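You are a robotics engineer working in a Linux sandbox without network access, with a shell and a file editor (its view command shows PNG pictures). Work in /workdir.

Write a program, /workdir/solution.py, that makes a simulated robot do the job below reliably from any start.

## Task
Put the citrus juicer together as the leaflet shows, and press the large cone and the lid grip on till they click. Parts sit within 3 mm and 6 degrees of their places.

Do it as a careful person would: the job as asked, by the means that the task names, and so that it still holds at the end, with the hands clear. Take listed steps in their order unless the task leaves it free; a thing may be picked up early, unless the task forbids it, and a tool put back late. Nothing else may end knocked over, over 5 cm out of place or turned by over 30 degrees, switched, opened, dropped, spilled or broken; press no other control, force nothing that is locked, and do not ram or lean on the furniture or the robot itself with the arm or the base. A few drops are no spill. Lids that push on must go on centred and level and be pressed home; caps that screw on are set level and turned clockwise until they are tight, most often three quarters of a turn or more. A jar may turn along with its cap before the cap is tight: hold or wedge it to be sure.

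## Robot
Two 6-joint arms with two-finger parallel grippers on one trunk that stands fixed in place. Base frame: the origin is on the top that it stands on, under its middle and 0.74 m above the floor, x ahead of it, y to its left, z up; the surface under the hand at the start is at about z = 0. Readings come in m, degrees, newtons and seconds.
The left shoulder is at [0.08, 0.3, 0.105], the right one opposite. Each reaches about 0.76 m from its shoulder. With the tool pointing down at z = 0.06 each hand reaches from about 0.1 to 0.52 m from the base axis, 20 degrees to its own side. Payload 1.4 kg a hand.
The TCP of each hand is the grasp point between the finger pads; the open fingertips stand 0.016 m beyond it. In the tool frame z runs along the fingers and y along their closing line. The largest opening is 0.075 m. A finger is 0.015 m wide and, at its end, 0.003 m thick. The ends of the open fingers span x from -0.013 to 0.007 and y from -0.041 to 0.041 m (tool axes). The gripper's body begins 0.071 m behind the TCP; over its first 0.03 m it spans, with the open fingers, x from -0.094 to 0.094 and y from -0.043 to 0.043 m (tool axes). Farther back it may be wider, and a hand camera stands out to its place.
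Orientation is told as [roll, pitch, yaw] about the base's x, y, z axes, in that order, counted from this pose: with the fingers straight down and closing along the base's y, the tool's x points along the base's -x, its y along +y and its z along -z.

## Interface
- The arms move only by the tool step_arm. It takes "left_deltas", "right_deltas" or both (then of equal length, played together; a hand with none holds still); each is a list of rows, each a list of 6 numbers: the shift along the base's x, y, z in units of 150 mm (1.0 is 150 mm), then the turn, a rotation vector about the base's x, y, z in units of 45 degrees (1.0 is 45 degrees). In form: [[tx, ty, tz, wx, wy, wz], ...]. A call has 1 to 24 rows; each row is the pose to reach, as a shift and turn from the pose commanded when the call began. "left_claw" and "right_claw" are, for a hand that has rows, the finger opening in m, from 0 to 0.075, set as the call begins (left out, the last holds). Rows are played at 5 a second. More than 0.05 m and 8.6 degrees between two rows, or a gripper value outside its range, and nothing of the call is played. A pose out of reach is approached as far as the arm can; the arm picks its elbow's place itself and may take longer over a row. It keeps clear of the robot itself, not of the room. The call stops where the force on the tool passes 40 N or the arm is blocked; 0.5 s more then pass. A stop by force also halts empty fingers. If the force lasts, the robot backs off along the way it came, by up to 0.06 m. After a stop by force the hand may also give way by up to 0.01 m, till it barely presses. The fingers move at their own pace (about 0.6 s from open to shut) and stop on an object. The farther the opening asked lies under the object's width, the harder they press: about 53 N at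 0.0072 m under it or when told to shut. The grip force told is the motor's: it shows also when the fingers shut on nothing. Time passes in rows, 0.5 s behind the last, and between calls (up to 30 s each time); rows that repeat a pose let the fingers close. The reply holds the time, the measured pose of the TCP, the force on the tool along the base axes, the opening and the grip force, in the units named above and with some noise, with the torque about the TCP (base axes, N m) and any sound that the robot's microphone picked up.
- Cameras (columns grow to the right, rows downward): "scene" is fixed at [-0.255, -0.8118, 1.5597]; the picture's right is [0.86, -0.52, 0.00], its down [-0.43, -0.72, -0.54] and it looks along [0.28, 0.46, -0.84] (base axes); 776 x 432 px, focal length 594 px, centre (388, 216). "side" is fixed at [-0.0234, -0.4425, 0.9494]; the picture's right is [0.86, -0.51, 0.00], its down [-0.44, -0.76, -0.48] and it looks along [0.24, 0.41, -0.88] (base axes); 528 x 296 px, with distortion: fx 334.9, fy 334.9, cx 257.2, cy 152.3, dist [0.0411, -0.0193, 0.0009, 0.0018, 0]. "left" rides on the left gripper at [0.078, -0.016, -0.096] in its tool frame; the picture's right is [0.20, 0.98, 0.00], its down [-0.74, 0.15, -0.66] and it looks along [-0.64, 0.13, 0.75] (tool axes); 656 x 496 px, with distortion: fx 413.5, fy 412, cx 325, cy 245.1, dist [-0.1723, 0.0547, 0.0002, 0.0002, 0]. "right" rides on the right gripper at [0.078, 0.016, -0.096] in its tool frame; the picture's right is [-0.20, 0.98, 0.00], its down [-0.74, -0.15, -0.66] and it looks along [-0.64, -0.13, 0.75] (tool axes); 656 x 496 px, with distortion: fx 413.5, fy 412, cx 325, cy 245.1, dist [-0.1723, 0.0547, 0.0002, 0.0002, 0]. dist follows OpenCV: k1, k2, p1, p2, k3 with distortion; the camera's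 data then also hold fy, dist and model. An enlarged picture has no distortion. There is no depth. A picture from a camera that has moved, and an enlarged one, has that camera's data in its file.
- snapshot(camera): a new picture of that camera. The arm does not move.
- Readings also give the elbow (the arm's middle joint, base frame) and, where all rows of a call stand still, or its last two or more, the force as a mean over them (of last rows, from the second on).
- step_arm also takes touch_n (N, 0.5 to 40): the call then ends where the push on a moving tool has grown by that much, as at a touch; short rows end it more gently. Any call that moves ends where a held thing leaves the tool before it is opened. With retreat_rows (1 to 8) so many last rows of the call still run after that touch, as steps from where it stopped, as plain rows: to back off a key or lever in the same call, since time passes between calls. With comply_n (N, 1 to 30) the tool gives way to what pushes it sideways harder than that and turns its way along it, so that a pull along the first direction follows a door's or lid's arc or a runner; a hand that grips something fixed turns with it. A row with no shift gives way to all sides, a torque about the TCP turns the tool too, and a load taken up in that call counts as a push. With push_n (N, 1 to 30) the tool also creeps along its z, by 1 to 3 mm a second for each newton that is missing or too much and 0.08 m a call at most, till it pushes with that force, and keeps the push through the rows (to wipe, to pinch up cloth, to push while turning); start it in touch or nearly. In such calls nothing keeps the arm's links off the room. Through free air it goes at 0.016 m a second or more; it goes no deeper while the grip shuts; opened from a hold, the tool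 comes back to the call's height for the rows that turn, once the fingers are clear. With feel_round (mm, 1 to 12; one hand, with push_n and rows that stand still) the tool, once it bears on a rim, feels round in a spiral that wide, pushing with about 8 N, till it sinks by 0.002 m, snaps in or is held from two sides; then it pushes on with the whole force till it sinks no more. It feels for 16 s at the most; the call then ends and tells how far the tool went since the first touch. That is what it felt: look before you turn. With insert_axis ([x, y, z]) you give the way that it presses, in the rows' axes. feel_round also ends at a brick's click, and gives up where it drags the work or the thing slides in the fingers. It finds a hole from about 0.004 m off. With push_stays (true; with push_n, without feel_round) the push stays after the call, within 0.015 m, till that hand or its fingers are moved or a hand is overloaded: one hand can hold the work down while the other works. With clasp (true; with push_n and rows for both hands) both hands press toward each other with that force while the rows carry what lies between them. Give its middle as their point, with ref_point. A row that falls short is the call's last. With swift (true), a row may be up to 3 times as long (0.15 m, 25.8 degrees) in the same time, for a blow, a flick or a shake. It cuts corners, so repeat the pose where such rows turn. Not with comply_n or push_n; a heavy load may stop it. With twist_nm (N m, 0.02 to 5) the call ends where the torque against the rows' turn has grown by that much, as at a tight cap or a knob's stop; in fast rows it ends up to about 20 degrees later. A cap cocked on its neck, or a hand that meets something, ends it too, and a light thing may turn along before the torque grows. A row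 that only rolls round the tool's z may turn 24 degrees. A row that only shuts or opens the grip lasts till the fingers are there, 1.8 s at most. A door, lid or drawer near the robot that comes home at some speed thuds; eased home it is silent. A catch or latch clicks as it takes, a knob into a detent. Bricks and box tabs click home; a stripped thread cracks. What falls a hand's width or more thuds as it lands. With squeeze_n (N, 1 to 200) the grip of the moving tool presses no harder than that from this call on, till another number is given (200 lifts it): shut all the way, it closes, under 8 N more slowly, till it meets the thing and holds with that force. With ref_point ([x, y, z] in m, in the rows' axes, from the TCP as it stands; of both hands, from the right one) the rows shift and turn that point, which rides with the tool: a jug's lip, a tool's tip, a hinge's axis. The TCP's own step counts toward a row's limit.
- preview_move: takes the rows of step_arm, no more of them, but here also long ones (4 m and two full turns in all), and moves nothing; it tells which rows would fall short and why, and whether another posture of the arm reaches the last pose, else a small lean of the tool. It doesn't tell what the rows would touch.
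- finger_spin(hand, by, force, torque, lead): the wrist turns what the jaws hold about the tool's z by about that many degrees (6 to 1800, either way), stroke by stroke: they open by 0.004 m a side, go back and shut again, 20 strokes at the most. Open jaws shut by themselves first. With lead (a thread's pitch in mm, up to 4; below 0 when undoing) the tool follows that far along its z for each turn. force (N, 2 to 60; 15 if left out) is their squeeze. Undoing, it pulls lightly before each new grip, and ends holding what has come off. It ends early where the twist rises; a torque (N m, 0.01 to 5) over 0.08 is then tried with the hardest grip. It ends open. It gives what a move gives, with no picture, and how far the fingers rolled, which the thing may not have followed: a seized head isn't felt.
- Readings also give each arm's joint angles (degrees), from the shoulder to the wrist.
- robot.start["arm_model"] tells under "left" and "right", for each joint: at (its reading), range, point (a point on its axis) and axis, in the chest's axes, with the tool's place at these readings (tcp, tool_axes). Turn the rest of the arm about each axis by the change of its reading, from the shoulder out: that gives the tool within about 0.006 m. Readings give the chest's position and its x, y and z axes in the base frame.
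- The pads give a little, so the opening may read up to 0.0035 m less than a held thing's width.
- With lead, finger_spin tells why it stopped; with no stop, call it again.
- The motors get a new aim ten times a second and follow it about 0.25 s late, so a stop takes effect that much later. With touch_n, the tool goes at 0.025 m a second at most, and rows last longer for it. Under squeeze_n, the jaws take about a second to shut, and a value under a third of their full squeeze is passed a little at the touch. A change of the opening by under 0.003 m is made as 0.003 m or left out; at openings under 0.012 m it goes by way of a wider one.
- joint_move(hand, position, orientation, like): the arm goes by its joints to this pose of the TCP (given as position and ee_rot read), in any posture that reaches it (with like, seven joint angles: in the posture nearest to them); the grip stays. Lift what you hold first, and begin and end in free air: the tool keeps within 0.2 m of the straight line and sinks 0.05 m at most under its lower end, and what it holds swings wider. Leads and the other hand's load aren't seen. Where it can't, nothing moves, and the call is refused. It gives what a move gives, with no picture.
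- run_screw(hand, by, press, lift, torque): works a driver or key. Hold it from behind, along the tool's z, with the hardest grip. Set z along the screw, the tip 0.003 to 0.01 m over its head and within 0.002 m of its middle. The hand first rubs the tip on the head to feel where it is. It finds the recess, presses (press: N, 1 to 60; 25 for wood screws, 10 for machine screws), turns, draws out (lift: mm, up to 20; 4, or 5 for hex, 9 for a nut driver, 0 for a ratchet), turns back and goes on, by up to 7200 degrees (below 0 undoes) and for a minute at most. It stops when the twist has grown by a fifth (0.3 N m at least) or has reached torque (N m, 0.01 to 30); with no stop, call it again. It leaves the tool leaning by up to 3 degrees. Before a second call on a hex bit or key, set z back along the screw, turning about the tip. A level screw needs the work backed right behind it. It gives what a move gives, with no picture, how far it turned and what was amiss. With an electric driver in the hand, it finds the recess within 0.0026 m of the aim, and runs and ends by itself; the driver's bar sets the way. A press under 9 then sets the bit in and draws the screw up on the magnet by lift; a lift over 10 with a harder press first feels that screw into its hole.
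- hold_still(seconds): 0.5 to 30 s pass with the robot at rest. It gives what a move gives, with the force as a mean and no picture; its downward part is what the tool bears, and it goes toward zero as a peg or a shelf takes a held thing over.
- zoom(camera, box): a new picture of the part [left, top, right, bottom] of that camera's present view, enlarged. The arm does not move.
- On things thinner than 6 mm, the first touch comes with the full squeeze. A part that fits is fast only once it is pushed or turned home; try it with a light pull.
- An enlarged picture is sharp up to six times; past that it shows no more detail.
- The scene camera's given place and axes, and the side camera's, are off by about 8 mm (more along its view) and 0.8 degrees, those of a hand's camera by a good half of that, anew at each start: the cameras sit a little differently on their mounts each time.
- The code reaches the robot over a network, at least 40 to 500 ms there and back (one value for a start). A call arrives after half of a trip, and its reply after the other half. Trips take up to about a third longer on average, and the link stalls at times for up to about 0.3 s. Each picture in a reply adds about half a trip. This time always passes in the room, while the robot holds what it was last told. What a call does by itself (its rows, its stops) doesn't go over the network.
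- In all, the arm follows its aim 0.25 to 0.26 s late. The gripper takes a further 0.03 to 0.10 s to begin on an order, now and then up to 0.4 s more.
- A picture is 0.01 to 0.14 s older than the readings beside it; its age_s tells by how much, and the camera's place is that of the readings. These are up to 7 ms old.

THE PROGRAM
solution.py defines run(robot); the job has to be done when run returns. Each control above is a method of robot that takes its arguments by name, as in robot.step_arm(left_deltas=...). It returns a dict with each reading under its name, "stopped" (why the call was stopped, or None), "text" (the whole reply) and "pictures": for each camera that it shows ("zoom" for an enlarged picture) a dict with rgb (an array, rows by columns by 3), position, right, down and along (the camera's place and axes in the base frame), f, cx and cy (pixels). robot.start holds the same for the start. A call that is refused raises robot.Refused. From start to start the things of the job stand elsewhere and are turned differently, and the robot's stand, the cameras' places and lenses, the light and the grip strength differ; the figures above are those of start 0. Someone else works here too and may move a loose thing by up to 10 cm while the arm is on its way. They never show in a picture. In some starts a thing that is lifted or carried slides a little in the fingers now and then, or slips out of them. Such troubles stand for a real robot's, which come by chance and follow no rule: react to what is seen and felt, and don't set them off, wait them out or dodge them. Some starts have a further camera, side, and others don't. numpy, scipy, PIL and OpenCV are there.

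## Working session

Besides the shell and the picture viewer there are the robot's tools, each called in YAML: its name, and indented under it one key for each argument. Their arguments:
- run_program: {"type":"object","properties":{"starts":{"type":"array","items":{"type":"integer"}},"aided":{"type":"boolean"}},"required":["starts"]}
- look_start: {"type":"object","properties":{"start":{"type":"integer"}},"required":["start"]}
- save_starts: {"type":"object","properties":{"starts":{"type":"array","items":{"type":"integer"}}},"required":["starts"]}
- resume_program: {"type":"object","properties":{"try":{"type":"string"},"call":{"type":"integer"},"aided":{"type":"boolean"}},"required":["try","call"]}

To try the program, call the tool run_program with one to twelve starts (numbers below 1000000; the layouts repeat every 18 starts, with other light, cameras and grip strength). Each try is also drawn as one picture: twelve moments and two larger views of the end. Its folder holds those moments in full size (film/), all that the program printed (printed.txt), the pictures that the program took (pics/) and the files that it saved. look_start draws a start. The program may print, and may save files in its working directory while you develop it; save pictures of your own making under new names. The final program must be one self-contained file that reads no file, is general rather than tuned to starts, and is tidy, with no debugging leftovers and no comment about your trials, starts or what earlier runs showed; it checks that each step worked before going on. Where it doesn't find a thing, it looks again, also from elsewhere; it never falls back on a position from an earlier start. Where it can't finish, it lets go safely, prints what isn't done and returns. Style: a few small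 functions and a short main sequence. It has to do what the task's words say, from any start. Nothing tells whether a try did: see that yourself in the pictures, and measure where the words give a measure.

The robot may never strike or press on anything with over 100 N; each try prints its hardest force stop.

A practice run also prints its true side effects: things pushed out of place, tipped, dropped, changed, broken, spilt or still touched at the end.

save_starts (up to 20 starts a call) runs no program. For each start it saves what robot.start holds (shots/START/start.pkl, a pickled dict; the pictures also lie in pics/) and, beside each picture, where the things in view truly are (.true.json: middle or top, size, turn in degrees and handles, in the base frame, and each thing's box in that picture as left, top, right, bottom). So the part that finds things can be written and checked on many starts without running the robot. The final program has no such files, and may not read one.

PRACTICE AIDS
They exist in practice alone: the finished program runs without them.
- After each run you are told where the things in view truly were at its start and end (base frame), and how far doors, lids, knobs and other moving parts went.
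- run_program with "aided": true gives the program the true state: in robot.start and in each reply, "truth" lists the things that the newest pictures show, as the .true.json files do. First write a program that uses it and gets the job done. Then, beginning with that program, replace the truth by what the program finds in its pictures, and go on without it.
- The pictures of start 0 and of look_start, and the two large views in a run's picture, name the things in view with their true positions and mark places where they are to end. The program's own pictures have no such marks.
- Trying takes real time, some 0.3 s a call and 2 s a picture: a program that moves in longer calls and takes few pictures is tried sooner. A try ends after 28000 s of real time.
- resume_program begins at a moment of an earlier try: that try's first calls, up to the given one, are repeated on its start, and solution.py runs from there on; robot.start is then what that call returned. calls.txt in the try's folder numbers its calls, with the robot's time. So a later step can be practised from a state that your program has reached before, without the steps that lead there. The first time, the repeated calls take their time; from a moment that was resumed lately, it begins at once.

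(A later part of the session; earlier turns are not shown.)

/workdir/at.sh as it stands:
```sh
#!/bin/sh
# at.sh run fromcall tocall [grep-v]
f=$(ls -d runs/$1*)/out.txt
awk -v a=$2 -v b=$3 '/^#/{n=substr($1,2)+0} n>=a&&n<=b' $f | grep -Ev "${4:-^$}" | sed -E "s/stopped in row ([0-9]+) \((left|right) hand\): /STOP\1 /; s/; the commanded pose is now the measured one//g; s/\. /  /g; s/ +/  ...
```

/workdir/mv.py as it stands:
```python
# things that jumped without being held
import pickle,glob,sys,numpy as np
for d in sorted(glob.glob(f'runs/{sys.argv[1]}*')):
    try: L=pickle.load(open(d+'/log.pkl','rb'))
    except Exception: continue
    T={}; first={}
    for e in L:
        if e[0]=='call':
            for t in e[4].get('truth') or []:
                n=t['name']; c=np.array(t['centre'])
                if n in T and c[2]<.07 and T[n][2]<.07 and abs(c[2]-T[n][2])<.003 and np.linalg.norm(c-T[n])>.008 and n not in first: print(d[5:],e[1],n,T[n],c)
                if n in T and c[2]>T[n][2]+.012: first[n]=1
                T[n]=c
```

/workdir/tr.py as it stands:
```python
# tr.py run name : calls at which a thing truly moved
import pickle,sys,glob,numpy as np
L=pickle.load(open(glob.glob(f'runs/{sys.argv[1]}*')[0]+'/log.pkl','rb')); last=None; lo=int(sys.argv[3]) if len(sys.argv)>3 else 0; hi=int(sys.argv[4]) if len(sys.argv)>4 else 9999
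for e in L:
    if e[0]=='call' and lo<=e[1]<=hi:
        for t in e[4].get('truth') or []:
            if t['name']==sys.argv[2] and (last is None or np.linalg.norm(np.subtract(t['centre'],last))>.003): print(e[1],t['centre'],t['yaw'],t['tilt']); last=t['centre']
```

run_program:
  starts: [52,90,91,93,94,95,96,98,99,101,104,106]
  aided: true

```text
start 52: the program ran to its end; ended at 1165 s after 576 calls; force stops 0; side effects: none; picture: runs/025_start52/film.png
truly, at the start (base frame, m): juicer motor base middle [0.385, 0.097, 0.038], turned -1.0 degrees; drive shaft middle [0.257, 0.276, 0.062], turned -89.0 degrees; juice jug middle [0.21, 0.475, 0.051], turned -51.0 degrees; green collar middle [0.324, 0.284, 0.015], turned -167.0 degrees; white strainer middle [0.263, -0.27, 0.028], turned 180.0 degrees; pulp disc middle [0.444, 0.313, 0.017], turned -136.0 degrees; small cone middle [0.232, -0.07, 0.031], turned 46.0 degrees; juicer lid middle [0.445, -0.11, 0.045], turned -90.0 degrees; large cone middle [0.527, 0.48, 0.037], turned -119.0 degrees; lid grip middle [0.494, -0.304, 0.019], turned 116.0 degrees; blue drying board middle [0.375, 0.398, 0.017], turned -89.0 degrees; blue drying board middle [0.375, -0.18, 0.004], turned -90.0 degrees; red napkin middle [0.308, -0.472, 0.021], its own corners [[0.313, -0.452, 0.001], [0.404, -0.496, 0.002], [0.371, -0.39, 0.001], [0.207, -0.434, 0.001]], 33% lying open; juicer leaflet middle [0.665, 0.123, 0.133], turned -93.0 degrees
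truly, at the end (base frame, m): juicer motor base middle [0.385, 0.097, 0.038], turned -1.0 degrees; drive shaft middle [0.386, 0.097, 0.109], turned -61.0 degrees; juice jug middle [0.367, 0.092, 0.098], turned -167.0 degrees; green collar middle [0.386, 0.097, 0.109], turned 168.0 degrees; white strainer middle [0.386, 0.097, 0.14], turned -165.0 degrees; pulp disc middle [0.386, 0.097, 0.132], turned -168.0 degrees; small cone middle [0.387, 0.097, 0.163], turned 119.0 degrees; juicer lid middle [0.386, 0.096, 0.19], turned -76.0 degrees; large cone middle [0.387, 0.097, 0.172], turned -158.0 degrees; lid grip middle [0.386, 0.096, 0.225], turned 160.0 degrees; red napkin middle [0.308, -0.472, 0.021], its own corners [[0.313, -0.452, 0.001], [0.404, -0.496, 0.002], [0.371, -0.39, 0.001], [0.207, -0.434, 0.001]], 33% lying open; blue drying board middle [0.375, 0.398, 0.017], turned -89.0 degrees; blue drying board middle [0.375, -0.18, 0.004], turned -90.0 degrees
the jug slipped out; trying again
the small cone is not where it was; trying again
calls 576 t 1165.0 cpu 199

start 90: the program ran to its end; ended at 1235 s after 609 calls; force stops 0; side effects: none; picture: runs/025_start90/film.png
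truly, at the start (base frame, m): juicer motor base middle [0.399, -0.002, 0.038], turned -80.0 degrees; drive shaft middle [0.255, 0.159, 0.062], turned -85.0 degrees; juice jug middle [0.249, 0.348, 0.051], turned -111.0 degrees; green collar middle [0.325, 0.186, 0.015], turned 65.0 degrees; white strainer middle [0.297, -0.355, 0.028], turned -90.0 degrees; pulp disc middle [0.468, 0.221, 0.017], turned 10.0 degrees; small cone middle [0.202, -0.181, 0.03], turned 148.0 degrees; juicer lid middle [0.445, -0.21, 0.045], turned -90.0 degrees; large cone middle [0.418, 0.401, 0.037], turned -66.0 degrees; lid grip middle [0.445, -0.342, 0.019], turned -15.0 degrees; blue drying board middle [0.365, 0.288, 0.017], turned -85.0 degrees; blue drying board middle [0.375, -0.28, 0.004], turned -90.0 degrees; red napkin middle [0.308, -0.572, 0.021], its own corners [[0.313, -0.552, 0.001], [0.404, -0.596, 0.002], [0.371, -0.49, 0.001], [0.207, -0.534, 0.001]], 33% lying open; juicer leaflet middle [0.669, -0.011, 0.133], turned -90.0 degrees
truly, at the end (base frame, m): juicer motor base middle [0.399, -0.002, 0.038], turned -80.0 degrees; drive shaft middle [0.4, -0.002, 0.109], turned -80.0 degrees; juice jug middle [0.381, 0.0, 0.098], turned 172.0 degrees; green collar middle [0.4, -0.002, 0.109], turned 47.0 degrees; white strainer middle [0.4, -0.003, 0.14], turned -17.0 degrees; pulp disc middle [0.4, -0.001, 0.132], turned -23.0 degrees; small cone middle [0.413, -0.038, 0.155], turned -157.0 degrees; juicer lid middle [0.401, -0.004, 0.19], turned -75.0 degrees; large cone middle [0.416, -0.047, 0.154], turned -158.0 degrees; lid grip middle [0.401, -0.004, 0.225], turned 41.0 degrees; blue drying board middle [0.375, -0.28, 0.004], turned -90.0 degrees; blue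 drying board middle [0.365, 0.288, 0.017], turned -85.0 degrees; red napkin middle [0.308, -0.572, 0.021], its own corners [[0.313, -0.552, 0.001], [0.404, -0.596, 0.002], [0.371, -0.49, 0.001], [0.207, -0.534, 0.001]], 33% lying open
the lid does not sit right; trying again
the large cone has left its place. Not in place: large cone
calls 609 t 1235.2 cpu 203

start 91: the program ran to its end; ended at 1242 s after 535 calls; force stops 0; side effects: none; picture: runs/025_start91/film.png
truly, at the start (base frame, m): juicer motor base middle [0.395, 0.005, 0.038], turned -96.0 degrees; drive shaft middle [0.254, 0.17, 0.062], turned -89.0 degrees; juice jug middle [0.247, 0.408, 0.051], turned -62.0 degrees; green collar middle [0.336, 0.231, 0.015], turned 12.0 degrees; white strainer middle [0.293, -0.342, 0.028], turned -90.0 degrees; pulp disc middle [0.439, 0.161, 0.017], turned 177.0 degrees; small cone middle [0.216, -0.173, 0.031], turned -147.0 degrees; juicer lid middle [0.44, -0.196, 0.045], turned -90.0 degrees; large cone middle [0.415, 0.349, 0.037], turned -130.0 degrees; lid grip middle [0.528, -0.453, 0.016], turned 1.0 degrees; blue drying board middle [0.372, 0.292, 0.017], turned -89.0 degrees; blue drying board middle [0.371, -0.266, 0.004], turned -90.0 degrees; red napkin middle [0.308, -0.572, 0.021], its own corners [[0.313, -0.552, 0.001], [0.404, -0.596, 0.002], [0.371, -0.49, 0.001], [0.207, -0.534, 0.001]], 33% lying open; juicer leaflet middle [0.665, -0.033, 0.133], turned -93.0 degrees
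truly, at the end (base frame, m): juicer motor base middle [0.395, 0.005, 0.038], turned -96.0 degrees; drive shaft middle [0.395, 0.005, 0.109], turned -98.0 degrees; juice jug middle [0.377, 0.002, 0.098], turned -169.0 degrees; green collar middle [0.395, 0.005, 0.109], turned -18.0 degrees; white strainer middle [0.395, 0.005, 0.14], turned -31.0 degrees; pulp disc middle [0.395, 0.005, 0.132], turned 151.0 degrees; small cone middle [0.395, 0.005, 0.163], turned -98.0 degrees; juicer lid middle [0.395, 0.004, 0.19], turned -62.0 degrees; large cone middle [0.395, 0.005, 0.172], turned 175.0 degrees; lid grip middle [0.395, 0.004, 0.225], turned 72.0 degrees; blue drying board middle [0.372, 0.292, 0.017], turned -89.0 degrees; blue drying board middle [0.371, -0.266, 0.004], turned -90.0 degrees; red napkin middle [0.308, -0.572, 0.021], its own corners [[0.313, -0.552, 0.001], [0.404, -0.596, 0.002], [0.371, -0.49, 0.001], [0.207, -0.534, 0.001]], 33% lying open
calls 535 t 1241.5 cpu 212

start 93: the program ran to its end; ended at 1158 s after 511 calls; force stops 0; side effects: none; picture: runs/025_start93/film.png
truly, at the start (base frame, m): juicer motor base middle [0.332, -0.038, 0.038], turned -100.0 degrees; drive shaft middle [0.18, 0.141, 0.062], turned -94.0 degrees; juice jug middle [0.24, 0.361, 0.051], turned -16.0 degrees; green collar middle [0.275, 0.19, 0.015], turned -138.0 degrees; white strainer middle [0.228, -0.41, 0.028], turned -91.0 degrees; pulp disc middle [0.384, 0.167, 0.017], turned 83.0 degrees; small cone middle [0.15, -0.197, 0.031], turned -19.0 degrees; juicer lid middle [0.379, -0.268, 0.045], turned -91.0 degrees; large cone middle [0.495, 0.325, 0.034], turned 78.0 degrees; lid grip middle [0.437, -0.414, 0.019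], turned 98.0 degrees; blue drying board middle [0.308, 0.252, 0.017], turned -94.0 degrees; blue drying board middle [0.307, -0.336, 0.004], turned -91.0 degrees; juicer leaflet middle [0.612, -0.014, 0.133], turned -89.0 degrees; red napkin middle [0.258, -0.622, 0.021], its own corners [[0.263, -0.602, 0.001], [0.354, -0.646, 0.002], [0.321, -0.54, 0.001], [0.157, -0.584, 0.001]], 33% lying open
truly, at the end (base frame, m): juicer motor base middle [0.332, -0.038, 0.038], turned -100.0 degrees; drive shaft middle [0.331, -0.038, 0.109], turned -102.0 degrees; juice jug middle [0.327, -0.057, 0.098], turned -105.0 degrees; green collar middle [0.332, -0.039, 0.109], turned -151.0 degrees; white strainer middle [0.332, -0.039, 0.14], turned 0.0 degrees; pulp disc middle [0.332, -0.039, 0.132], turned 51.0 degrees; small cone middle [0.331, -0.038, 0.163], turned 18.0 degrees; juicer lid middle [0.332, -0.04, 0.19], turned -44.0 degrees; large cone middle [0.331, -0.038, 0.172], turned 19.0 degrees; lid grip middle [0.332, -0.04, 0.225], turned 165.0 degrees; blue drying board middle [0.307, -0.336, 0.004], turned -91.0 degrees; blue drying board middle [0.308, 0.252, 0.017], turned -94.0 degrees; red napkin middle [0.258, -0.622, 0.021], its own corners [[0.263, -0.602, 0.001], [0.354, -0.646, 0.002], [0.321, -0.54, 0.001], [0.157, -0.584, 0.001]], 33% lying open
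calls 511 t 1157.3 cpu 184

start 94: the program ran to its end; ended at 999 s after 501 calls; force stops 0; side effects: none; picture: runs/025_start94/film.png
truly, at the start (base frame, m): juicer motor base middle [0.364, -0.011, 0.038], turned -85.0 degrees; drive shaft middle [0.233, 0.163, 0.062], turned -93.0 degrees; juice jug middle [0.269, 0.397, 0.051], turned -24.0 degrees; green collar middle [0.316, 0.2, 0.015], turned 11.0 degrees; white strainer middle [0.297, -0.355, 0.028], turned -90.0 degrees; pulp disc middle [0.445, 0.182, 0.017], turned -93.0 degrees; small cone middle [0.192, -0.147, 0.028], turned -143.0 degrees; juicer lid middle [0.445, -0.21, 0.045], turned -90.0 degrees; large cone middle [0.504, 0.304, 0.037], turned 8.0 degrees; lid grip middle [0.554, -0.381, 0.015], turned 113.0 degrees; blue drying board middle [0.36, 0.277, 0.017], turned -93.0 degrees; blue drying board middle [0.375, -0.28, 0.004], turned -90.0 degrees; red napkin middle [0.308, -0.572, 0.021], its own corners [[0.313, -0.552, 0.001], [0.404, -0.596, 0.002], [0.371, -0.49, 0.001], [0.207, -0.534, 0.001]], 33% lying open; juicer leaflet middle [0.653, -0.013, 0.133], turned -90.0 degrees
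truly, at the end (base frame, m): juicer motor base middle [0.364, -0.011, 0.038], turned -85.0 degrees; juice jug middle [0.356, -0.028, 0.098], turned -116.0 degrees; green collar middle [0.363, -0.011, 0.109], turned -18.0 degrees; white strainer middle [0.363, -0.011, 0.14], turned -32.0 degrees; pulp disc middle [0.362, -0.011, 0.132], turned -128.0 degrees; small cone middle [0.363, -0.011, 0.163], turned -79.0 degrees; juicer lid middle [0.362, -0.011, 0.19], turned -62.0 degrees; large cone middle [0.363, -0.011, 0.172], turned -35.0 degrees; lid grip middle [0.362, -0.011, 0.225], turned 162.0 degrees; blue drying board middle [0.36, 0.277, 0.017], turned -93.0 degrees; blue drying board middle [0.375, -0.28, 0.004], turned -90.0 degrees; red napkin middle [0.308, -0.572, 0.021], its own corners [[0.313, -0.552, 0.001], [0.404, -0.596, 0.002], [0.371, -0.49, 0.001], [0.207, -0.534, 0.001]], 33% lying open
calls 501 t 998.7 cpu 174

start 95: the program ran to its end; ended at 1903 s after 915 calls; force stops 0; side effects: none; picture: runs/025_start95/film.png
truly, at the start (base frame, m): juicer motor base middle [0.409, 0.009, 0.038], turned 179.0 degrees; drive shaft middle [0.255, 0.16, 0.062], turned -90.0 degrees; juice jug middle [0.249, 0.368, 0.051], turned 121.0 degrees; green collar middle [0.345, 0.137, 0.015], turned 111.0 degrees; white strainer middle [0.287, -0.338, 0.028], turned -89.0 degrees; pulp disc middle [0.465, 0.19, 0.017], turned -90.0 degrees; small cone middle [0.148, -0.134, 0.023], turned 88.0 degrees; juicer lid middle [0.432, -0.19, 0.045], turned -89.0 degrees; large cone middle [0.558, 0.294, 0.034], turned 105.0 degrees; lid grip middle [0.448, -0.466, 0.011], turned 165.0 degrees; blue drying board middle [0.375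, 0.28, 0.017], turned -90.0 degrees; blue drying board middle [0.364, -0.261, 0.004], turned -89.0 degrees; red napkin middle [0.308, -0.572, 0.021], its own corners [[0.313, -0.552, 0.001], [0.404, -0.596, 0.002], [0.371, -0.49, 0.001], [0.207, -0.534, 0.001]], 33% lying open; juicer leaflet middle [0.669, 0.004, 0.133], turned -88.0 degrees
truly, at the end (base frame, m): juicer motor base middle [0.409, 0.009, 0.038], turned 179.0 degrees; drive shaft middle [0.412, 0.008, 0.128], turned -115.0 degrees; juice jug middle [0.427, 0.016, 0.098], turned 24.0 degrees; green collar middle [0.409, 0.008, 0.109], turned 113.0 degrees; white strainer middle [0.41, 0.008, 0.14], turned -20.0 degrees; pulp disc middle [0.414, 0.008, 0.135], turned -113.0 degrees; small cone middle [0.424, 0.008, 0.179], turned 124.0 degrees; juicer lid middle [0.413, 0.008, 0.199], turned -26.0 degrees; large cone middle [0.426, 0.008, 0.188], turned 66.0 degrees; lid grip middle [0.448, -0.466, 0.011], turned 165.0 degrees; blue drying board middle [0.364, -0.261, 0.004], turned -89.0 degrees; blue drying board middle [0.375, 0.28, 0.017], turned -90.0 degrees; red napkin middle [0.308, -0.572, 0.021], its own corners [[0.313, -0.552, 0.001], [0.404, -0.596, 0.002], [0.371, -0.49, 0.001], [0.207, -0.534, 0.001]], 33% lying open
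the lid slipped out; trying again
the lid slipped out; trying again
the lid does not sit right; trying again
the lid does not sit right; trying again
the lid does not sit right; trying again
the lid does not sit right; trying again
the lid does not sit right; trying again
giving up. Not in place: lid, lid grip
calls 915 t 1902.9 cpu 314

start 96: the program ran to its end; ended at 964 s after 466 calls; force stops 0; side effects: none; picture: runs/025_start96/film.png
truly, at the start (base frame, m): juicer motor base middle [0.411, 0.145, 0.038], turned -90.0 degrees; drive shaft middle [0.245, 0.286, 0.062], turned -91.0 degrees; juice jug middle [0.222, 0.498, 0.051], turned 36.0 degrees; green collar middle [0.315, 0.337, 0.015], turned -104.0 degrees; white strainer middle [0.282, -0.211, 0.028], turned -89.0 degrees; pulp disc middle [0.456, 0.313, 0.017], turned -91.0 degrees; small cone middle [0.209, -0.035, 0.031], turned -146.0 degrees; juicer lid middle [0.428, -0.064, 0.045], turned -89.0 degrees; large cone middle [0.507, 0.451, 0.037], turned 133.0 degrees; lid grip middle [0.412, -0.213, 0.019], turned 48.0 degrees; blue drying board middle [0.367, 0.404, 0.017], turned -91.0 degrees; blue drying board middle [0.359, -0.135, 0.004], turned -89.0 degrees; red napkin middle [0.308, -0.472, 0.021], its own corners [[0.313, -0.452, 0.001], [0.404, -0.496, 0.002], [0.371, -0.39, 0.001], [0.207, -0.434, 0.001]], 33% lying open; juicer leaflet middle [0.655, 0.132, 0.133], turned -92.0 degrees
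truly, at the end (base frame, m): juicer motor base middle [0.411, 0.145, 0.038], turned -90.0 degrees; drive shaft middle [0.411, 0.145, 0.109], turned -87.0 degrees; juice jug middle [0.425, 0.131, 0.098], turned -44.0 degrees; green collar middle [0.411, 0.145, 0.109], turned -129.0 degrees; white strainer middle [0.411, 0.145, 0.14], turned -50.0 degrees; pulp disc middle [0.411, 0.145, 0.132], turned -122.0 degrees; small cone middle [0.41, 0.145, 0.163], turned -88.0 degrees; juicer lid middle [0.411, 0.146, 0.19], turned -67.0 degrees; large cone middle [0.41, 0.145, 0.172], turned 100.0 degrees; lid grip middle [0.411, 0.146, 0.225], turned 86.0 degrees; red napkin middle [0.308, -0.472, 0.021], its own corners [[0.313, -0.452, 0.001], [0.404, -0.496, 0.002], [0.371, -0.39, 0.001], [0.207, -0.434, 0.001]], 33% lying open; blue drying board middle [0.367, 0.404, 0.017], turned -91.0 degrees; blue drying board middle [0.359, -0.135, 0.004], turned -89.0 degrees
calls 466 t 964.1 cpu 172

start 98: the program ran to its end; ended at 1036 s after 515 calls; force stops 0; side effects: none; picture: runs/025_start98/film.png
truly, at the start (base frame, m): juicer motor base middle [0.36, -0.098, 0.038], turned -89.0 degrees; drive shaft middle [0.255, 0.06, 0.062], turned -90.0 degrees; juice jug middle [0.245, 0.301, 0.051], turned 146.0 degrees; green collar middle [0.348, 0.135, 0.015], turned 131.0 degrees; white strainer middle [0.265, -0.452, 0.028], turned -95.0 degrees; pulp disc middle [0.465, 0.09, 0.017], turned -90.0 degrees; small cone middle [0.139, 0.02, 0.023], turned -163.0 degrees; juicer lid middle [0.425, -0.32, 0.045], turned -95.0 degrees; large cone middle [0.532, 0.273, 0.037], turned 41.0 degrees; lid grip middle [0.387, -0.508, 0.019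], turned -62.0 degrees; blue drying board middle [0.375, 0.18, 0.017], turned -90.0 degrees; blue drying board middle [0.349, -0.384, 0.004], turned -95.0 degrees; juicer leaflet middle [0.663, -0.079, 0.133], turned -90.0 degrees; red napkin middle [0.308, -0.672, 0.021], its own corners [[0.313, -0.652, 0.001], [0.404, -0.696, 0.002], [0.371, -0.59, 0.001], [0.207, -0.634, 0.001]], 33% lying open
truly, at the end (base frame, m): juicer motor base middle [0.36, -0.098, 0.038], turned -89.0 degrees; drive shaft middle [0.36, -0.098, 0.109], turned -89.0 degrees; juice jug middle [0.371, -0.082, 0.098], turned 55.0 degrees; green collar middle [0.36, -0.097, 0.109], turned 108.0 degrees; white strainer middle [0.36, -0.097, 0.14], turned -40.0 degrees; pulp disc middle [0.359, -0.097, 0.132], turned -102.0 degrees; small cone middle [0.359, -0.097, 0.163], turned 151.0 degrees; juicer lid middle [0.36, -0.098, 0.19], turned -57.0 degrees; large cone middle [0.359, -0.097, 0.172], turned -11.0 degrees; lid grip middle [0.36, -0.098, 0.225], turned 13.0 degrees; blue drying board middle [0.349, -0.384, 0.004], turned -95.0 degrees; blue drying board middle [0.375, 0.18, 0.017], turned -90.0 degrees; red napkin middle [0.308, -0.672, 0.021], its own corners [[0.313, -0.652, 0.001], [0.404, -0.696, 0.002], [0.371, -0.59, 0.001], [0.207, -0.634, 0.001]], 33% lying open
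calls 515 t 1035.5 cpu 172

start 99: the program ran to its end; ended at 1101 s after 523 calls; force stops 0; side effects: none; picture: runs/025_start99/film.png
truly, at the start (base frame, m): juicer motor base middle [0.444, 0.066, 0.038], turned -84.0 degrees; drive shaft middle [0.24, 0.216, 0.062], turned -86.0 degrees; juice jug middle [0.286, 0.427, 0.051], turned -6.0 degrees; green collar middle [0.344, 0.215, 0.015], turned 68.0 degrees; white strainer middle [0.297, -0.305, 0.028], turned -90.0 degrees; pulp disc middle [0.447, 0.259, 0.017], turned -86.0 degrees; small cone middle [0.126, -0.093, 0.023], turned -147.0 degrees; juicer lid middle [0.445, -0.16, 0.045], turned -90.0 degrees; large cone middle [0.473, 0.377, 0.037], turned 81.0 degrees; lid grip middle [0.562, -0.282, 0.015], turned -105.0 degrees; blue drying board middle [0.352, 0.343, 0.017], turned -86.0 degrees; blue drying board middle [0.375, -0.23, 0.004], turned -90.0 degrees; red napkin middle [0.308, -0.522, 0.021], its own corners [[0.313, -0.502, 0.001], [0.404, -0.546, 0.002], [0.371, -0.44, 0.001], [0.207, -0.484, 0.001]], 33% lying open; juicer leaflet middle [0.676, 0.092, 0.133], turned -91.0 degrees
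truly, at the end (base frame, m): juicer motor base middle [0.444, 0.066, 0.038], turned -84.0 degrees; drive shaft middle [0.444, 0.067, 0.109], turned -147.0 degrees; juice jug middle [0.453, 0.049, 0.098], turned -63.0 degrees; green collar middle [0.443, 0.066, 0.109], turned 52.0 degrees; white strainer middle [0.443, 0.066, 0.14], turned -40.0 degrees; pulp disc middle [0.442, 0.067, 0.132], turned -111.0 degrees; small cone middle [0.443, 0.067, 0.163], turned -87.0 degrees; juicer lid middle [0.442, 0.067, 0.19], turned -55.0 degrees; large cone middle [0.443, 0.067, 0.172], turned 51.0 degrees; lid grip middle [0.442, 0.067, 0.225], turned -159.0 degrees; blue drying board middle [0.352, 0.343, 0.017], turned -86.0 degrees; red napkin middle [0.308, -0.522, 0.021], its own corners [[0.313, -0.502, 0.001], [0.404, -0.546, 0.002], [0.371, -0.44, 0.001], [0.207, -0.484, 0.001]], 33% lying open; blue drying board middle [0.375, -0.23, 0.004], turned -90.0 degrees
calls 523 t 1100.6 cpu 251

start 101: the program ran to its end; ended at 975 s after 486 calls; force stops 0; side effects: none; picture: runs/025_start101/film.png
truly, at the start (base frame, m): juicer motor base middle [0.392, 0.1, 0.038], turned 179.0 degrees; drive shaft middle [0.223, 0.268, 0.062], turned -96.0 degrees; juice jug middle [0.232, 0.481, 0.051], turned 132.0 degrees; green collar middle [0.288, 0.272, 0.015], turned -17.0 degrees; white strainer middle [0.297, -0.255, 0.028], turned -90.0 degrees; pulp disc middle [0.386, 0.268, 0.017], turned 86.0 degrees; small cone middle [0.115, -0.04, 0.023], turned 86.0 degrees; juicer lid middle [0.445, -0.11, 0.045], turned -90.0 degrees; large cone middle [0.482, 0.432, 0.037], turned -56.0 degrees; lid grip middle [0.489, -0.304, 0.019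], turned 89.0 degrees; blue drying board middle [0.355, 0.375, 0.017], turned -96.0 degrees; blue drying board middle [0.375, -0.18, 0.004], turned -90.0 degrees; red napkin middle [0.308, -0.472, 0.021], its own corners [[0.313, -0.452, 0.001], [0.404, -0.496, 0.002], [0.371, -0.39, 0.001], [0.207, -0.434, 0.001]], 33% lying open; juicer leaflet middle [0.668, 0.095, 0.133], turned -88.0 degrees
truly, at the end (base frame, m): juicer motor base middle [0.392, 0.1, 0.038], turned 179.0 degrees; drive shaft middle [0.391, 0.101, 0.109], turned -120.0 degrees; juice jug middle [0.403, 0.116, 0.098], turned 52.0 degrees; green collar middle [0.391, 0.101, 0.109], turned -40.0 degrees; white strainer middle [0.391, 0.102, 0.14], turned -30.0 degrees; pulp disc middle [0.39, 0.102, 0.132], turned 63.0 degrees; small cone middle [0.39, 0.102, 0.163], turned 121.0 degrees; juicer lid middle [0.391, 0.101, 0.19], turned -74.0 degrees; large cone middle [0.39, 0.102, 0.172], turned -102.0 degrees; lid grip middle [0.391, 0.101, 0.225], turned 133.0 degrees; red napkin middle [0.308, -0.472, 0.021], its own corners [[0.313, -0.452, 0.001], [0.404, -0.496, 0.002], [0.371, -0.39, 0.001], [0.207, -0.434, 0.001]], 33% lying open; blue drying board middle [0.355, 0.375, 0.017], turned -96.0 degrees; blue drying board middle [0.375, -0.18, 0.004], turned -90.0 degrees
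calls 486 t 975.1 cpu 169

start 104: the program ran to its end; ended at 1028 s after 479 calls; force stops 0; side effects: none; picture: runs/025_start104/film.png
truly, at the start (base frame, m): juicer motor base middle [0.326, 0.215, 0.038], turned 4.0 degrees; drive shaft middle [0.244, 0.369, 0.062], turned -85.0 degrees; juice jug middle [0.228, 0.595, 0.051], turned 127.0 degrees; green collar middle [0.349, 0.356, 0.015], turned -132.0 degrees; white strainer middle [0.278, -0.158, 0.028], turned -90.0 degrees; pulp disc middle [0.451, 0.418, 0.017], turned -85.0 degrees; small cone middle [0.221, 0.076, 0.031], turned -116.0 degrees; juicer lid middle [0.425, -0.013, 0.045], turned -90.0 degrees; large cone middle [0.408, 0.629, 0.037], turned -73.0 degrees; lid grip middle [0.499, -0.174, 0.019], turned -96.0 degrees; red napkin middle [0.308, -0.372, 0.021], its own corners [[0.313, -0.352, 0.001], [0.404, -0.396, 0.002], [0.371, -0.29, 0.001], [0.207, -0.334, 0.001]], 33% lying open; blue drying board middle [0.353, 0.499, 0.017], turned -85.0 degrees; blue drying board middle [0.355, -0.083, 0.004], turned -90.0 degrees; juicer leaflet middle [0.654, 0.223, 0.133], turned -92.0 degrees
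truly, at the end (base frame, m): juicer motor base middle [0.326, 0.215, 0.038], turned 4.0 degrees; juice jug middle [0.337, 0.23, 0.098], turned 51.0 degrees; green collar middle [0.325, 0.215, 0.109], turned -73.0 degrees; white strainer middle [0.326, 0.215, 0.14], turned -48.0 degrees; pulp disc middle [0.325, 0.215, 0.132], turned -117.0 degrees; small cone middle [0.326, 0.215, 0.163], turned -55.0 degrees; juicer lid middle [0.326, 0.214, 0.19], turned -63.0 degrees; large cone middle [0.326, 0.215, 0.172], turned -143.0 degrees; lid grip middle [0.326, 0.214, 0.225], turned -69.0 degrees; red napkin middle [0.308, -0.372, 0.021], its own corners [[0.313, -0.352, 0.001], [0.404, -0.396, 0.002], [0.371, -0.29, 0.001], [0.207, -0.334, 0.001]], 33% lying open; blue drying board middle [0.353, 0.499, 0.017], turned -85.0 degrees; blue drying board middle [0.355, -0.083, 0.004], turned -90.0 degrees; juicer leaflet middle [0.654, 0.223, 0.133], turned -92.0 degrees
calls 479 t 1028.0 cpu 156

start 106: the program ran to its end; ended at 1075 s after 521 calls; force stops 0; side effects: none; picture: runs/025_start106/film.png
truly, at the start (base frame, m): juicer motor base middle [0.385, 0.097, 0.038], turned -1.0 degrees; drive shaft middle [0.257, 0.276, 0.062], turned -89.0 degrees; juice jug middle [0.21, 0.475, 0.051], turned -51.0 degrees; green collar middle [0.324, 0.284, 0.015], turned -167.0 degrees; white strainer middle [0.263, -0.27, 0.028], turned 180.0 degrees; pulp disc middle [0.444, 0.313, 0.017], turned -136.0 degrees; small cone middle [0.232, -0.07, 0.031], turned 46.0 degrees; juicer lid middle [0.445, -0.11, 0.045], turned -90.0 degrees; large cone middle [0.527, 0.48, 0.037], turned -119.0 degrees; lid grip middle [0.494, -0.304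, 0.019], turned 116.0 degrees; blue drying board middle [0.375, 0.398, 0.017], turned -89.0 degrees; blue drying board middle [0.375, -0.18, 0.004], turned -90.0 degrees; red napkin middle [0.308, -0.472, 0.021], its own corners [[0.313, -0.452, 0.001], [0.404, -0.496, 0.002], [0.371, -0.39, 0.001], [0.207, -0.434, 0.001]], 33% lying open; juicer leaflet middle [0.665, 0.123, 0.133], turned -93.0 degrees
truly, at the end (base frame, m): juicer motor base middle [0.385, 0.097, 0.038], turned -1.0 degrees; drive shaft middle [0.384, 0.098, 0.109], turned -121.0 degrees; juice jug middle [0.37, 0.085, 0.098], turned -138.0 degrees; green collar middle [0.384, 0.098, 0.109], turned 173.0 degrees; white strainer middle [0.384, 0.098, 0.14], turned -174.0 degrees; pulp disc middle [0.383, 0.098, 0.132], turned -163.0 degrees; small cone middle [0.383, 0.098, 0.163], turned 59.0 degrees; juicer lid middle [0.384, 0.098, 0.19], turned -72.0 degrees; large cone middle [0.383, 0.098, 0.172], turned -156.0 degrees; lid grip middle [0.384, 0.098, 0.225], turned 165.0 degrees; red napkin middle [0.308, -0.472, 0.021], its own corners [[0.313, -0.452, 0.001], [0.404, -0.496, 0.002], [0.371, -0.39, 0.001], [0.207, -0.434, 0.001]], 33% lying open; blue drying board middle [0.375, 0.398, 0.017], turned -89.0 degrees; blue drying board middle [0.375, -0.18, 0.004], turned -90.0 degrees
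calls 521 t 1075.0 cpu 210
```

```bash
cd /workdir && python sm.py 025 | cut -c1-420 && python mv.py 025
```

```text
025_start101 #486 t975 | shaft r v 2.5 0.4 | jug l 0.5 v 0.9 1.2 | collar l v 0.5 0.6 | strainer r v 3.2 0.5 | pulp disc l v 0.7 0.3 | small cone l v~~~~~~~~~~ 0.3 0.4 | large cone l 0.7 v P *snap#381 | lid l v 2.7 0.4 | lid grip r 0.6 v P *snap#470
025_start104 #479 t1028 | shaft l v 0.1 0.2 | jug l 0.3 v 0.5 1.2 | collar l v 0.3 0.1 | strainer l v 2.0 0.3 | pulp disc l v 0.6 0.3 | small cone l v~ 0.3 0.3 | large cone l 0.5 v P *snap#369 | lid l v 2.2 0.6 | lid grip l 0.6 v P *snap#460
025_start106 #521 t1075 | shaft l v 0.0 0.2 | jug l 0.3 v 1.4 1.1 | collar l v 0.5 0.7 | strainer r v 1.2 0.5 | pulp disc l v 0.6 0.4 | small cone l v~~~~~~~~ 0.8 0.5 | large cone l 0.8 v P *snap#401 | lid l v 2.2 0.3 | lid grip r 0.2 v P *snap#500
025_start52 #576 t1165 | shaft l v 0.1 0.2 | jug l 
   !#115 the jug slipped out
   | jug l 0.2 v 0.9 0.8 | collar l v 0.1 0.5 | strainer r v 4.0 v 2.9 1.2 | pulp disc l v 0.8 0.4 | small cone l 
   !#356 the small cone is not where it was
   | small cone l v~~~~ 0.4 0.3 | large cone l 0.2 v P *snap#456 | lid l v 1.6 0.5 | lid grip r 0.6 v P *snap#559
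025_start90 #609 t1235 | shaft l v 1.2 0.3 | jug l 0.4 v 1.3 0.4 | collar l v 0.3 0.3 | strainer r v 3.2 0.7 | pulp disc l v 0.4 0.4 | small cone l v 1.4 0.5 | large cone l 0.4 v P *snap#382 | lid r v 8.7 v 8.4 v 6.9 v 7.2 8.1 
   !#474 the lid does not sit right
   8.2 | lid r v 6.4 v 4.9 v 3.3 0.3 | lid grip r 0.4 v P *snap#588 
   !#607 the large cone has left its place
  
025_start91 #535 t1242 | shaft r v 0.1 0.1 | jug l 0.2 v 0.9 0.2 | collar l v 0.5 0.7 | strainer r v 2.0 0.4 | pulp disc l v 1.4 0.2 | small cone r v~~ 0.8 0.2 | large cone l 0.7 v P *snap#395 | lid r v 2.3 0.6 | lid grip r REGRASP lay | lid grip r 0.7 v P *snap#518
025_start93 #511 t1157 | shaft r v 0.3 0.2 | jug l 0.1 v 0.3 1.4 | collar l v 0.7 0.4 | strainer r v 1.8 0.3 | pulp disc l v 1.1 0.4 | small cone l v~~ 0.2 0.4 | large cone l 0.7 v P *snap#392 | lid r v 1.4 0.4 | lid grip r 0.4 v P *snap#495
025_start94 #501 t999 | shaft l v 0.1 0.1 | jug l 0.1 v 2.3 1.1 | collar l v 0.5 0.7 | strainer r v 48.4 v 48.1 v 3.6 0.8 | pulp disc l v 1.3 0.3 | small cone l v 1.2 0.4 | large cone l 0.8 v P *snap#390 | lid r v 2.7 2.0 | lid grip r 1.2 v P *snap#485
025_start95 #915 t1903 | shaft r v 0.0 0.1 | jug l 0.2 v 1.3 0.9 | collar l v 0.4 0.4 | strainer r v 2.5 0.7 | pulp disc l v 0.7 0.5 | small cone l v 0.9 0.6 | large cone l 0.3 v P *snap#385 | lid r *thud#410 
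   !#410 the lid slipped out
   | lid r 
   !#427 the lid slipped out
   | lid r v 14.0 v 14.5 v 12.7 v 11.4 12.1 
   !#511 the lid does not sit right
   11.9 | lid l v 10.6 v 10.4 v 10.0 v 10.3 15.1 
   !#616 the lid does not sit right
   14.8 | lid r v 10.5 v 11.6 v 10.0 v 11.0 14.5 
   !#712 the lid does not sit right
   14.4 | lid r v 11.7 v 11.0 v 12.2 v 9.8 14.6 
   !#808 the lid does not sit right
   14.5 | lid r v 11.7 v 12.1 v 11.8 v 13.3 10.0 
   !#907 the lid does not sit right
   
   !#911 giving up
   
   !#912 a pose is out of reach
  
025_start96 #466 t964 | shaft r v 0.3 0.2 | jug l 0.2 v 0.7 0.4 | collar l v 0.5 0.7 | strainer l v 1.0 0.3 | pulp disc l v 0.3 0.5 | small cone l v~~ 0.5 0.9 | large cone l 0.9 v P *snap#358 | lid l v 1.0 0.1 | lid grip l 0.4 v P *snap#451
025_start98 #515 t1036 | shaft r v 0.5 0.1 | jug l 0.2 v 1.2 0.4 | collar r v 0.4 0.0 | strainer r v 1.1 0.7 | pulp disc l v 1.1 0.3 | small cone r v~~~~~~~~~ 0.4 0.2 | large cone l 0.6 v P *snap#398 | lid r v 0.8 0.3 | lid grip r 0.3 v P *snap#499
025_start99 #523 t1101 | shaft l v 0.2 0.1 | jug l 0.3 v 1.8 1.2 | collar l v 0.4 0.3 | strainer r v 1.5 0.3 | pulp disc l v 1.2 0.4 | small cone l v~ 0.7 0.4 | large cone l 0.8 v P *snap#391 | lid l v 1.7 0.5 | lid grip r REGRASP lay | lid grip l 0.3 v P *snap#509
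025_start52 356 small cone [ 0.232 -0.07   0.031] [ 0.275 -0.122  0.031]
```

```bash
cd /workdir && for n in 'large cone' 'small cone' 'drive shaft' 'juicer lid'; do echo "90 $n"; python tr.py 025_start90 "$n" 370 609 | head -14; done
```

```text
90 large cone
370 [0.397, -0.001, 0.221] -127.0 0
375 [0.399, -0.003, 0.211] -127.0 1
376 [0.397, -0.003, 0.194] -128.0 1
377 [0.398, -0.003, 0.179] -128.0 0
378 [0.398, -0.003, 0.173] -128.0 0
405 [0.396, -0.016, 0.188] -130.0 22
431 [0.399, -0.015, 0.187] -131.0 23
447 [0.402, -0.016, 0.188] -130.0 22
469 [0.406, -0.015, 0.187] -131.0 25
512 [0.406, -0.018, 0.186] -132.0 28
517 [0.406, -0.021, 0.186] -132.0 31
545 [0.408, -0.025, 0.185] -136.0 39
547 [0.416, -0.047, 0.154] -157.0 91
90 small cone
370 [0.398, -0.003, 0.163] -139.0 0
405 [0.397, -0.012, 0.179] -142.0 22
442 [0.401, -0.011, 0.179] -142.0 23
469 [0.405, -0.011, 0.178] -142.0 25
496 [0.404, -0.014, 0.179] -142.0 26
524 [0.406, -0.016, 0.178] -143.0 32
547 [0.413, -0.038, 0.155] -157.0 91
90 drive shaft
370 [0.399, -0.002, 0.109] -79.0 1
90 juicer lid
370 [0.445, -0.21, 0.045] -90.0 0
403 [0.443, -0.21, 0.067] -90.0 1
405 [0.431, -0.079, 0.263] -74.0 10
406 [0.398, -0.004, 0.255] -65.0 0
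413 [0.397, -0.005, 0.198] -65.0 0
421 [0.397, -0.005, 0.203] -65.0 1
425 [0.399, -0.003, 0.197] -65.0 1
431 [0.397, -0.006, 0.201] -65.0 1
441 [0.398, -0.004, 0.197] -65.0 1
442 [0.401, -0.003, 0.197] -65.0 2
447 [0.399, -0.005, 0.203] -65.0 2
454 [0.399, -0.003, 0.197] -65.0 1
460 [0.397, -0.006, 0.199] -65.0 1
462 [0.396, -0.007, 0.203] -65.0 2
```

```bash
cd /workdir && W=170 ./at.sh 025_start90 396 412 '^ *p[0-9]+ . (shaft|small)' | head -50; echo; W=170 ./at.sh 025_start95 402 445 '^ *p[0-9]+ . (shaft|small)' | head -80; for n in 'large cone' 'drive shaft' 'juicer lid'; do echo "95 $n"; python tr.py 025_start95 "$n" 385 460 | head -14; done
```

```text
#397 t835 r n8 [431.9 -214.9 104.8] F [0 1 1] w 24.1 
 p156 r lid: ok 0.49 inn [0.1 -0.4 0.2] 0.4 err [-5.6 -2.7 -0.1] tilt 0.4/0
#399 t838 r n7 [431.7 -214 92.4] F [-2 0 0] w 24.1 
 p157 r lid: ok 0.44 inn [0.1 -0 0.4] 0.2 err [-5.5 -2.7 -0.1] tilt 0.4/0
#401 t840 r n8 [431.5 -214.2 88.1] F [1 0 0] w 24.1 
#402 t842 r n6 [431.6 -214.5 88] F [0 0 1] w 12.6 
#403 t845 r n9 [431.1 -214.9 111.4] F [0 0 -2] w 12.6 
 p158 r lid: ok 0.44 inn [0.3 -0 0.6] 0.4 err [-4.4 -2.7 0.9] tilt 1.4/1
== insert right
#405 t850 r n14 [413.9 -85.3 304] F [-3 -2 -3] w 12.6 
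#406 t853 r n14 [388.6 -8.9 298.4] F [-1 -1 -3] w 12.6 load [0.2 -1.3 217.5] [-0.1 -0.3] 
#407 t859 l n21 [279.7 92.4 308.1] F [0 -2 0] w 75.0 
 p159 l strainer: ok 0.69 inn [0.5 -1.6 2.5] 0.2 err [-3.5 1.1 0.5] tilt 0.2/0 true [0 -1 119.5]
 p160 l large cone: NO 0.16 inn [-0.4 0.9 0.1] 0.3 err [-0.3 13.5 -15.9] tilt 0.4/21 true [-3 -14 158.3]
 p160 l strainer: ok 0.72 inn [0.1 -1.1 2.2] 0.1 err [-2.9 0.6 -0.1] tilt 0.3/0 true [0 -1 119.5]
 p160 l lid: ok 0.43 inn [-0.3 -0.9 0.9] 0.3 err [-2.1 0.3 -0.8] tilt 0.1/0 true [-1 -2 217.5]
 p161 r large cone: NO 0.23 inn [-0.1 1.4 1.1] 0.2 err [-0.2 13.5 -15.9] tilt 0.4/21 true [-3 -14 158.3]
 p161 r strainer: ok 0.60 inn [0.1 -0.1 -0] 0.1 err [-2.9 0.7 -0] tilt 0.3/0 true [0 -1 119.5]
 p161 r lid: ok 0.41 inn [0.3 0.8 -0.1] 0.5 err [-2.6 0.1 -0.8] tilt 0.2/0 true [-1 -2 217.5]
== line_up right 
 p162 l large cone: NO 0.15 inn [-0.1 0.3 -0.3] 0.2 err [-0.2 13.5 -15.8] tilt 0.4/21 true [-3 -14 158.3]
 p162 l strainer: ok 0.72 inn [-0 -0.4 1.1] 0.1 err [-2.7 0.5 -0.1] tilt 0.3/0 true [0 -1 119.5]
 p162 l lid: ok 0.44 inn [0.5 0.3 0.1] 0.1 err [-2.2 0.3 -0.6] tilt 0.2/0 true [-1 -2 217.5]
 p163 r large cone: NO 0.22 inn [0.5 0.8 0.7] 0.1 err [-0.2 13.5 -15.8] tilt 0.4/21 true [-3 -14 158.3]
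 p163 r strainer: ok 0.61 inn [0 -0.2 -0.1] 0.1 err [-2.7 0.5 -0.1] tilt 0.3/0 true [0 -1 119.5]
 p163 r lid: ok 0.39 inn [-0 -0.1 -0.3] 0.2 err [-2.2 0.3 -0.7] tilt 0.2/0 true [-1 -2 217.5]

#403 t896 r n8 [418.9 -194.4 100.1] F [-1 -1 0] w 24.3 
 p164 r lid: ok 0.44 inn [1 -0.3 0.1] 0.1 err [-5.3 -2.9 6.8] tilt 0.9/0
#405 t898 r n8 [418.7 -194.9 95.6] F [1 0 0] w 24.3 
#406 t901 r n7 [418.6 -194.7 95.4] F [-2 0 0] w 24.3 
#407 t902 r n6 [418.7 -194.6 95.7] F [0 0 0] w 12.5 
#408 t905 r n9 [417.4 -195.1 119.9] F [-1 0 -3] w 12.5 
 p165 r lid: ok 0.46 inn [0.3 1.1 0.5] 0.3 err [-4.4 -2.5 8.1] tilt 0.9/1
== insert right
#410 t910 r n19 [389 -197.3 266.9] F [0 0 0] w 0.0 ['heard: thud', 'STOP11 the held thing left the tool']
!! SETBACK the lid slipped out
#411 t912 r n6 [389 -197.3 266.9] F [0 0 -1] w 19.9 
#412 t915 r n9 [389.2 -196.3 294.7] F [-1 -1 0] w 19.9 
== seek 
 detect left lid False False
 detect right lid False False
#415 t921 r n16 [274.3 -223.2 180.1] F [0 2 0] w 75.0 
 p168 r base: ok 0.63 inn [-1.1 0.8 1.1] 1.6 err [-5.4 -1.7 5.8] tilt 0.9/0 true [0 0 0.]
 p168 r lid: ok 0.54 inn [0 0 0.] 0.0 err [-4.8 -1.5 6.4] tilt 0.9/0
 detect right lid False 0.54
== examine lid
#417 t926 r n11 [347.5 -206.8 223.9] F [-2 -1 -2] w 75.0 
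 p169 r lid: ok 0.60 inn [0 0 0.] 0.0 err [-5.1 -3.4 5.6] tilt 1.1/0
 detect right lid False 0.6
== plan lid right tilt 45.8 to None
== pick right lid 
#419 t935 r n18 [444.4 -182.8 120.5] F [-1 0 -1] w 24.3 
 p170 r lid: ok 0.46 inn [3 3.4 -0.9] 0.3 err [-5.1 -2 5.7] tilt 0.8/0
#421 t938 r n8 [443.5 -182.4 110.3] F [-1 1 0] w 24.3 
 p171 r lid: ok 0.44 inn [-0.3 0.9 0.4] 0.4 err [-5.4 -2.3 6] tilt 0.7/0
#423 t942 r n8 [444 -182 99.] F [-2 -2 0] w 24.3 
 p172 r lid: ok 0.46 inn [0.7 -0.3 -0.2] 0.0 err [-5.4 -2 6] tilt 0.6/0
#425 t945 r n8 [443.6 -182.4 94.7] F [0 0 -1] w 24.3 
#426 t947 r n6 [443.7 -182.7 94.9] F [-2 0 0] w 12.5 
#427 t949 r n9 [447.8 -181.8 127.1] F [-1 1 -4] w 0.0 ['STOP7 the held thing left the tool']
!! SETBACK the lid slipped out
#428 t951 r n6 [447.5 -182 126.2] F [0 0 -1] w 19.9 
#429 t953 r n9 [447.5 -182 152.9] F [1 0 0] w 19.9 
== seek 
 detect left lid False False
 detect right lid False False
#432 t961 r n16 [303.4 -216.4 182.3] F [0 -1 -1] w 74.7 
 p175 r base: ok 0.60 inn [-0.1 -0.1 2.3] 1.0 err [-5.6 -1.4 5.5] tilt 0.8/0 true [0 0 0.]
 p175 r lid: ok 0.51 inn [0 0 0.] 0.0 err [-6.5 -1 5.3] tilt 0.7/0
 detect right lid False 0.51
== examine lid
#434 t965 r n10 [347.8 -206.7 222.3] F [-1 0 -1] w 74.7 
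 p176 r lid: ok 0.60 inn [0 0 0.] 0.0 err [-6.4 -2.6 5.1] tilt 0.9/0
 detect right lid False 0.6
== plan lid right tilt 45.7 to None
== pick right lid 
#436 t975 r n18 [445.2 -182.9 119.4] F [-1 0 0] w 23.9 
 p177 r lid: ok 0.47 inn [2.5 3.4 -0.5] 0.4 err [-6.3 -1.6 5.2] tilt 0.6/0
#438 t978 r n8 [444.9 -181.7 108.9] F [0 1 1] w 23.9 
 p178 r lid: ok 0.43 inn [-0.8 0.8 0.4] 0.2 err [-6.6 -2 5.5] tilt 0.6/0
#440 t982 r n8 [444.5 -182.4 98] F [0 1 0] w 23.9 
 p179 r lid: ok 0.46 inn [0.3 0.2 0.2] 0.1 err [-6.5 -1.9 5.5] tilt 0.5/0
#442 t984 r n8 [444.2 -182.1 93.2] F [0 1 1] w 23.9 
#443 t986 r n6 [444.3 -181.9 93.3] F [0 0 0] w 12.5 
#444 t989 r n9 [443.4 -182.9 116.8] F [0 0 -2] w 12.5 
 p180 r lid: ok 0.42 inn [-0.3 1.1 0] 0.3 err [-5.8 -3.2 6.2] tilt 0.4/1
== insert right
95 large cone
385 [0.409, 0.008, 0.172] 58.0 0
446 [0.393, 0.023, 0.205] 60.0 14
447 [0.413, -0.001, 0.189] 67.0 7
95 drive shaft
385 [0.409, 0.008, 0.109] -122.0 0
446 [0.403, 0.013, 0.135] -120.0 10
447 [0.409, 0.006, 0.128] -113.0 7
95 juicer lid
385 [0.432, -0.19, 0.045] -89.0 0
408 [0.43, -0.191, 0.068] -89.0 1
410 [0.457, -0.183, 0.045] -87.0 0
444 [0.457, -0.182, 0.068] -88.0 1
446 [0.488, -0.101, 0.226] -40.0 3
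447 [0.412, 0.005, 0.256] -16.0 1
454 [0.409, 0.004, 0.201] -16.0 1
```

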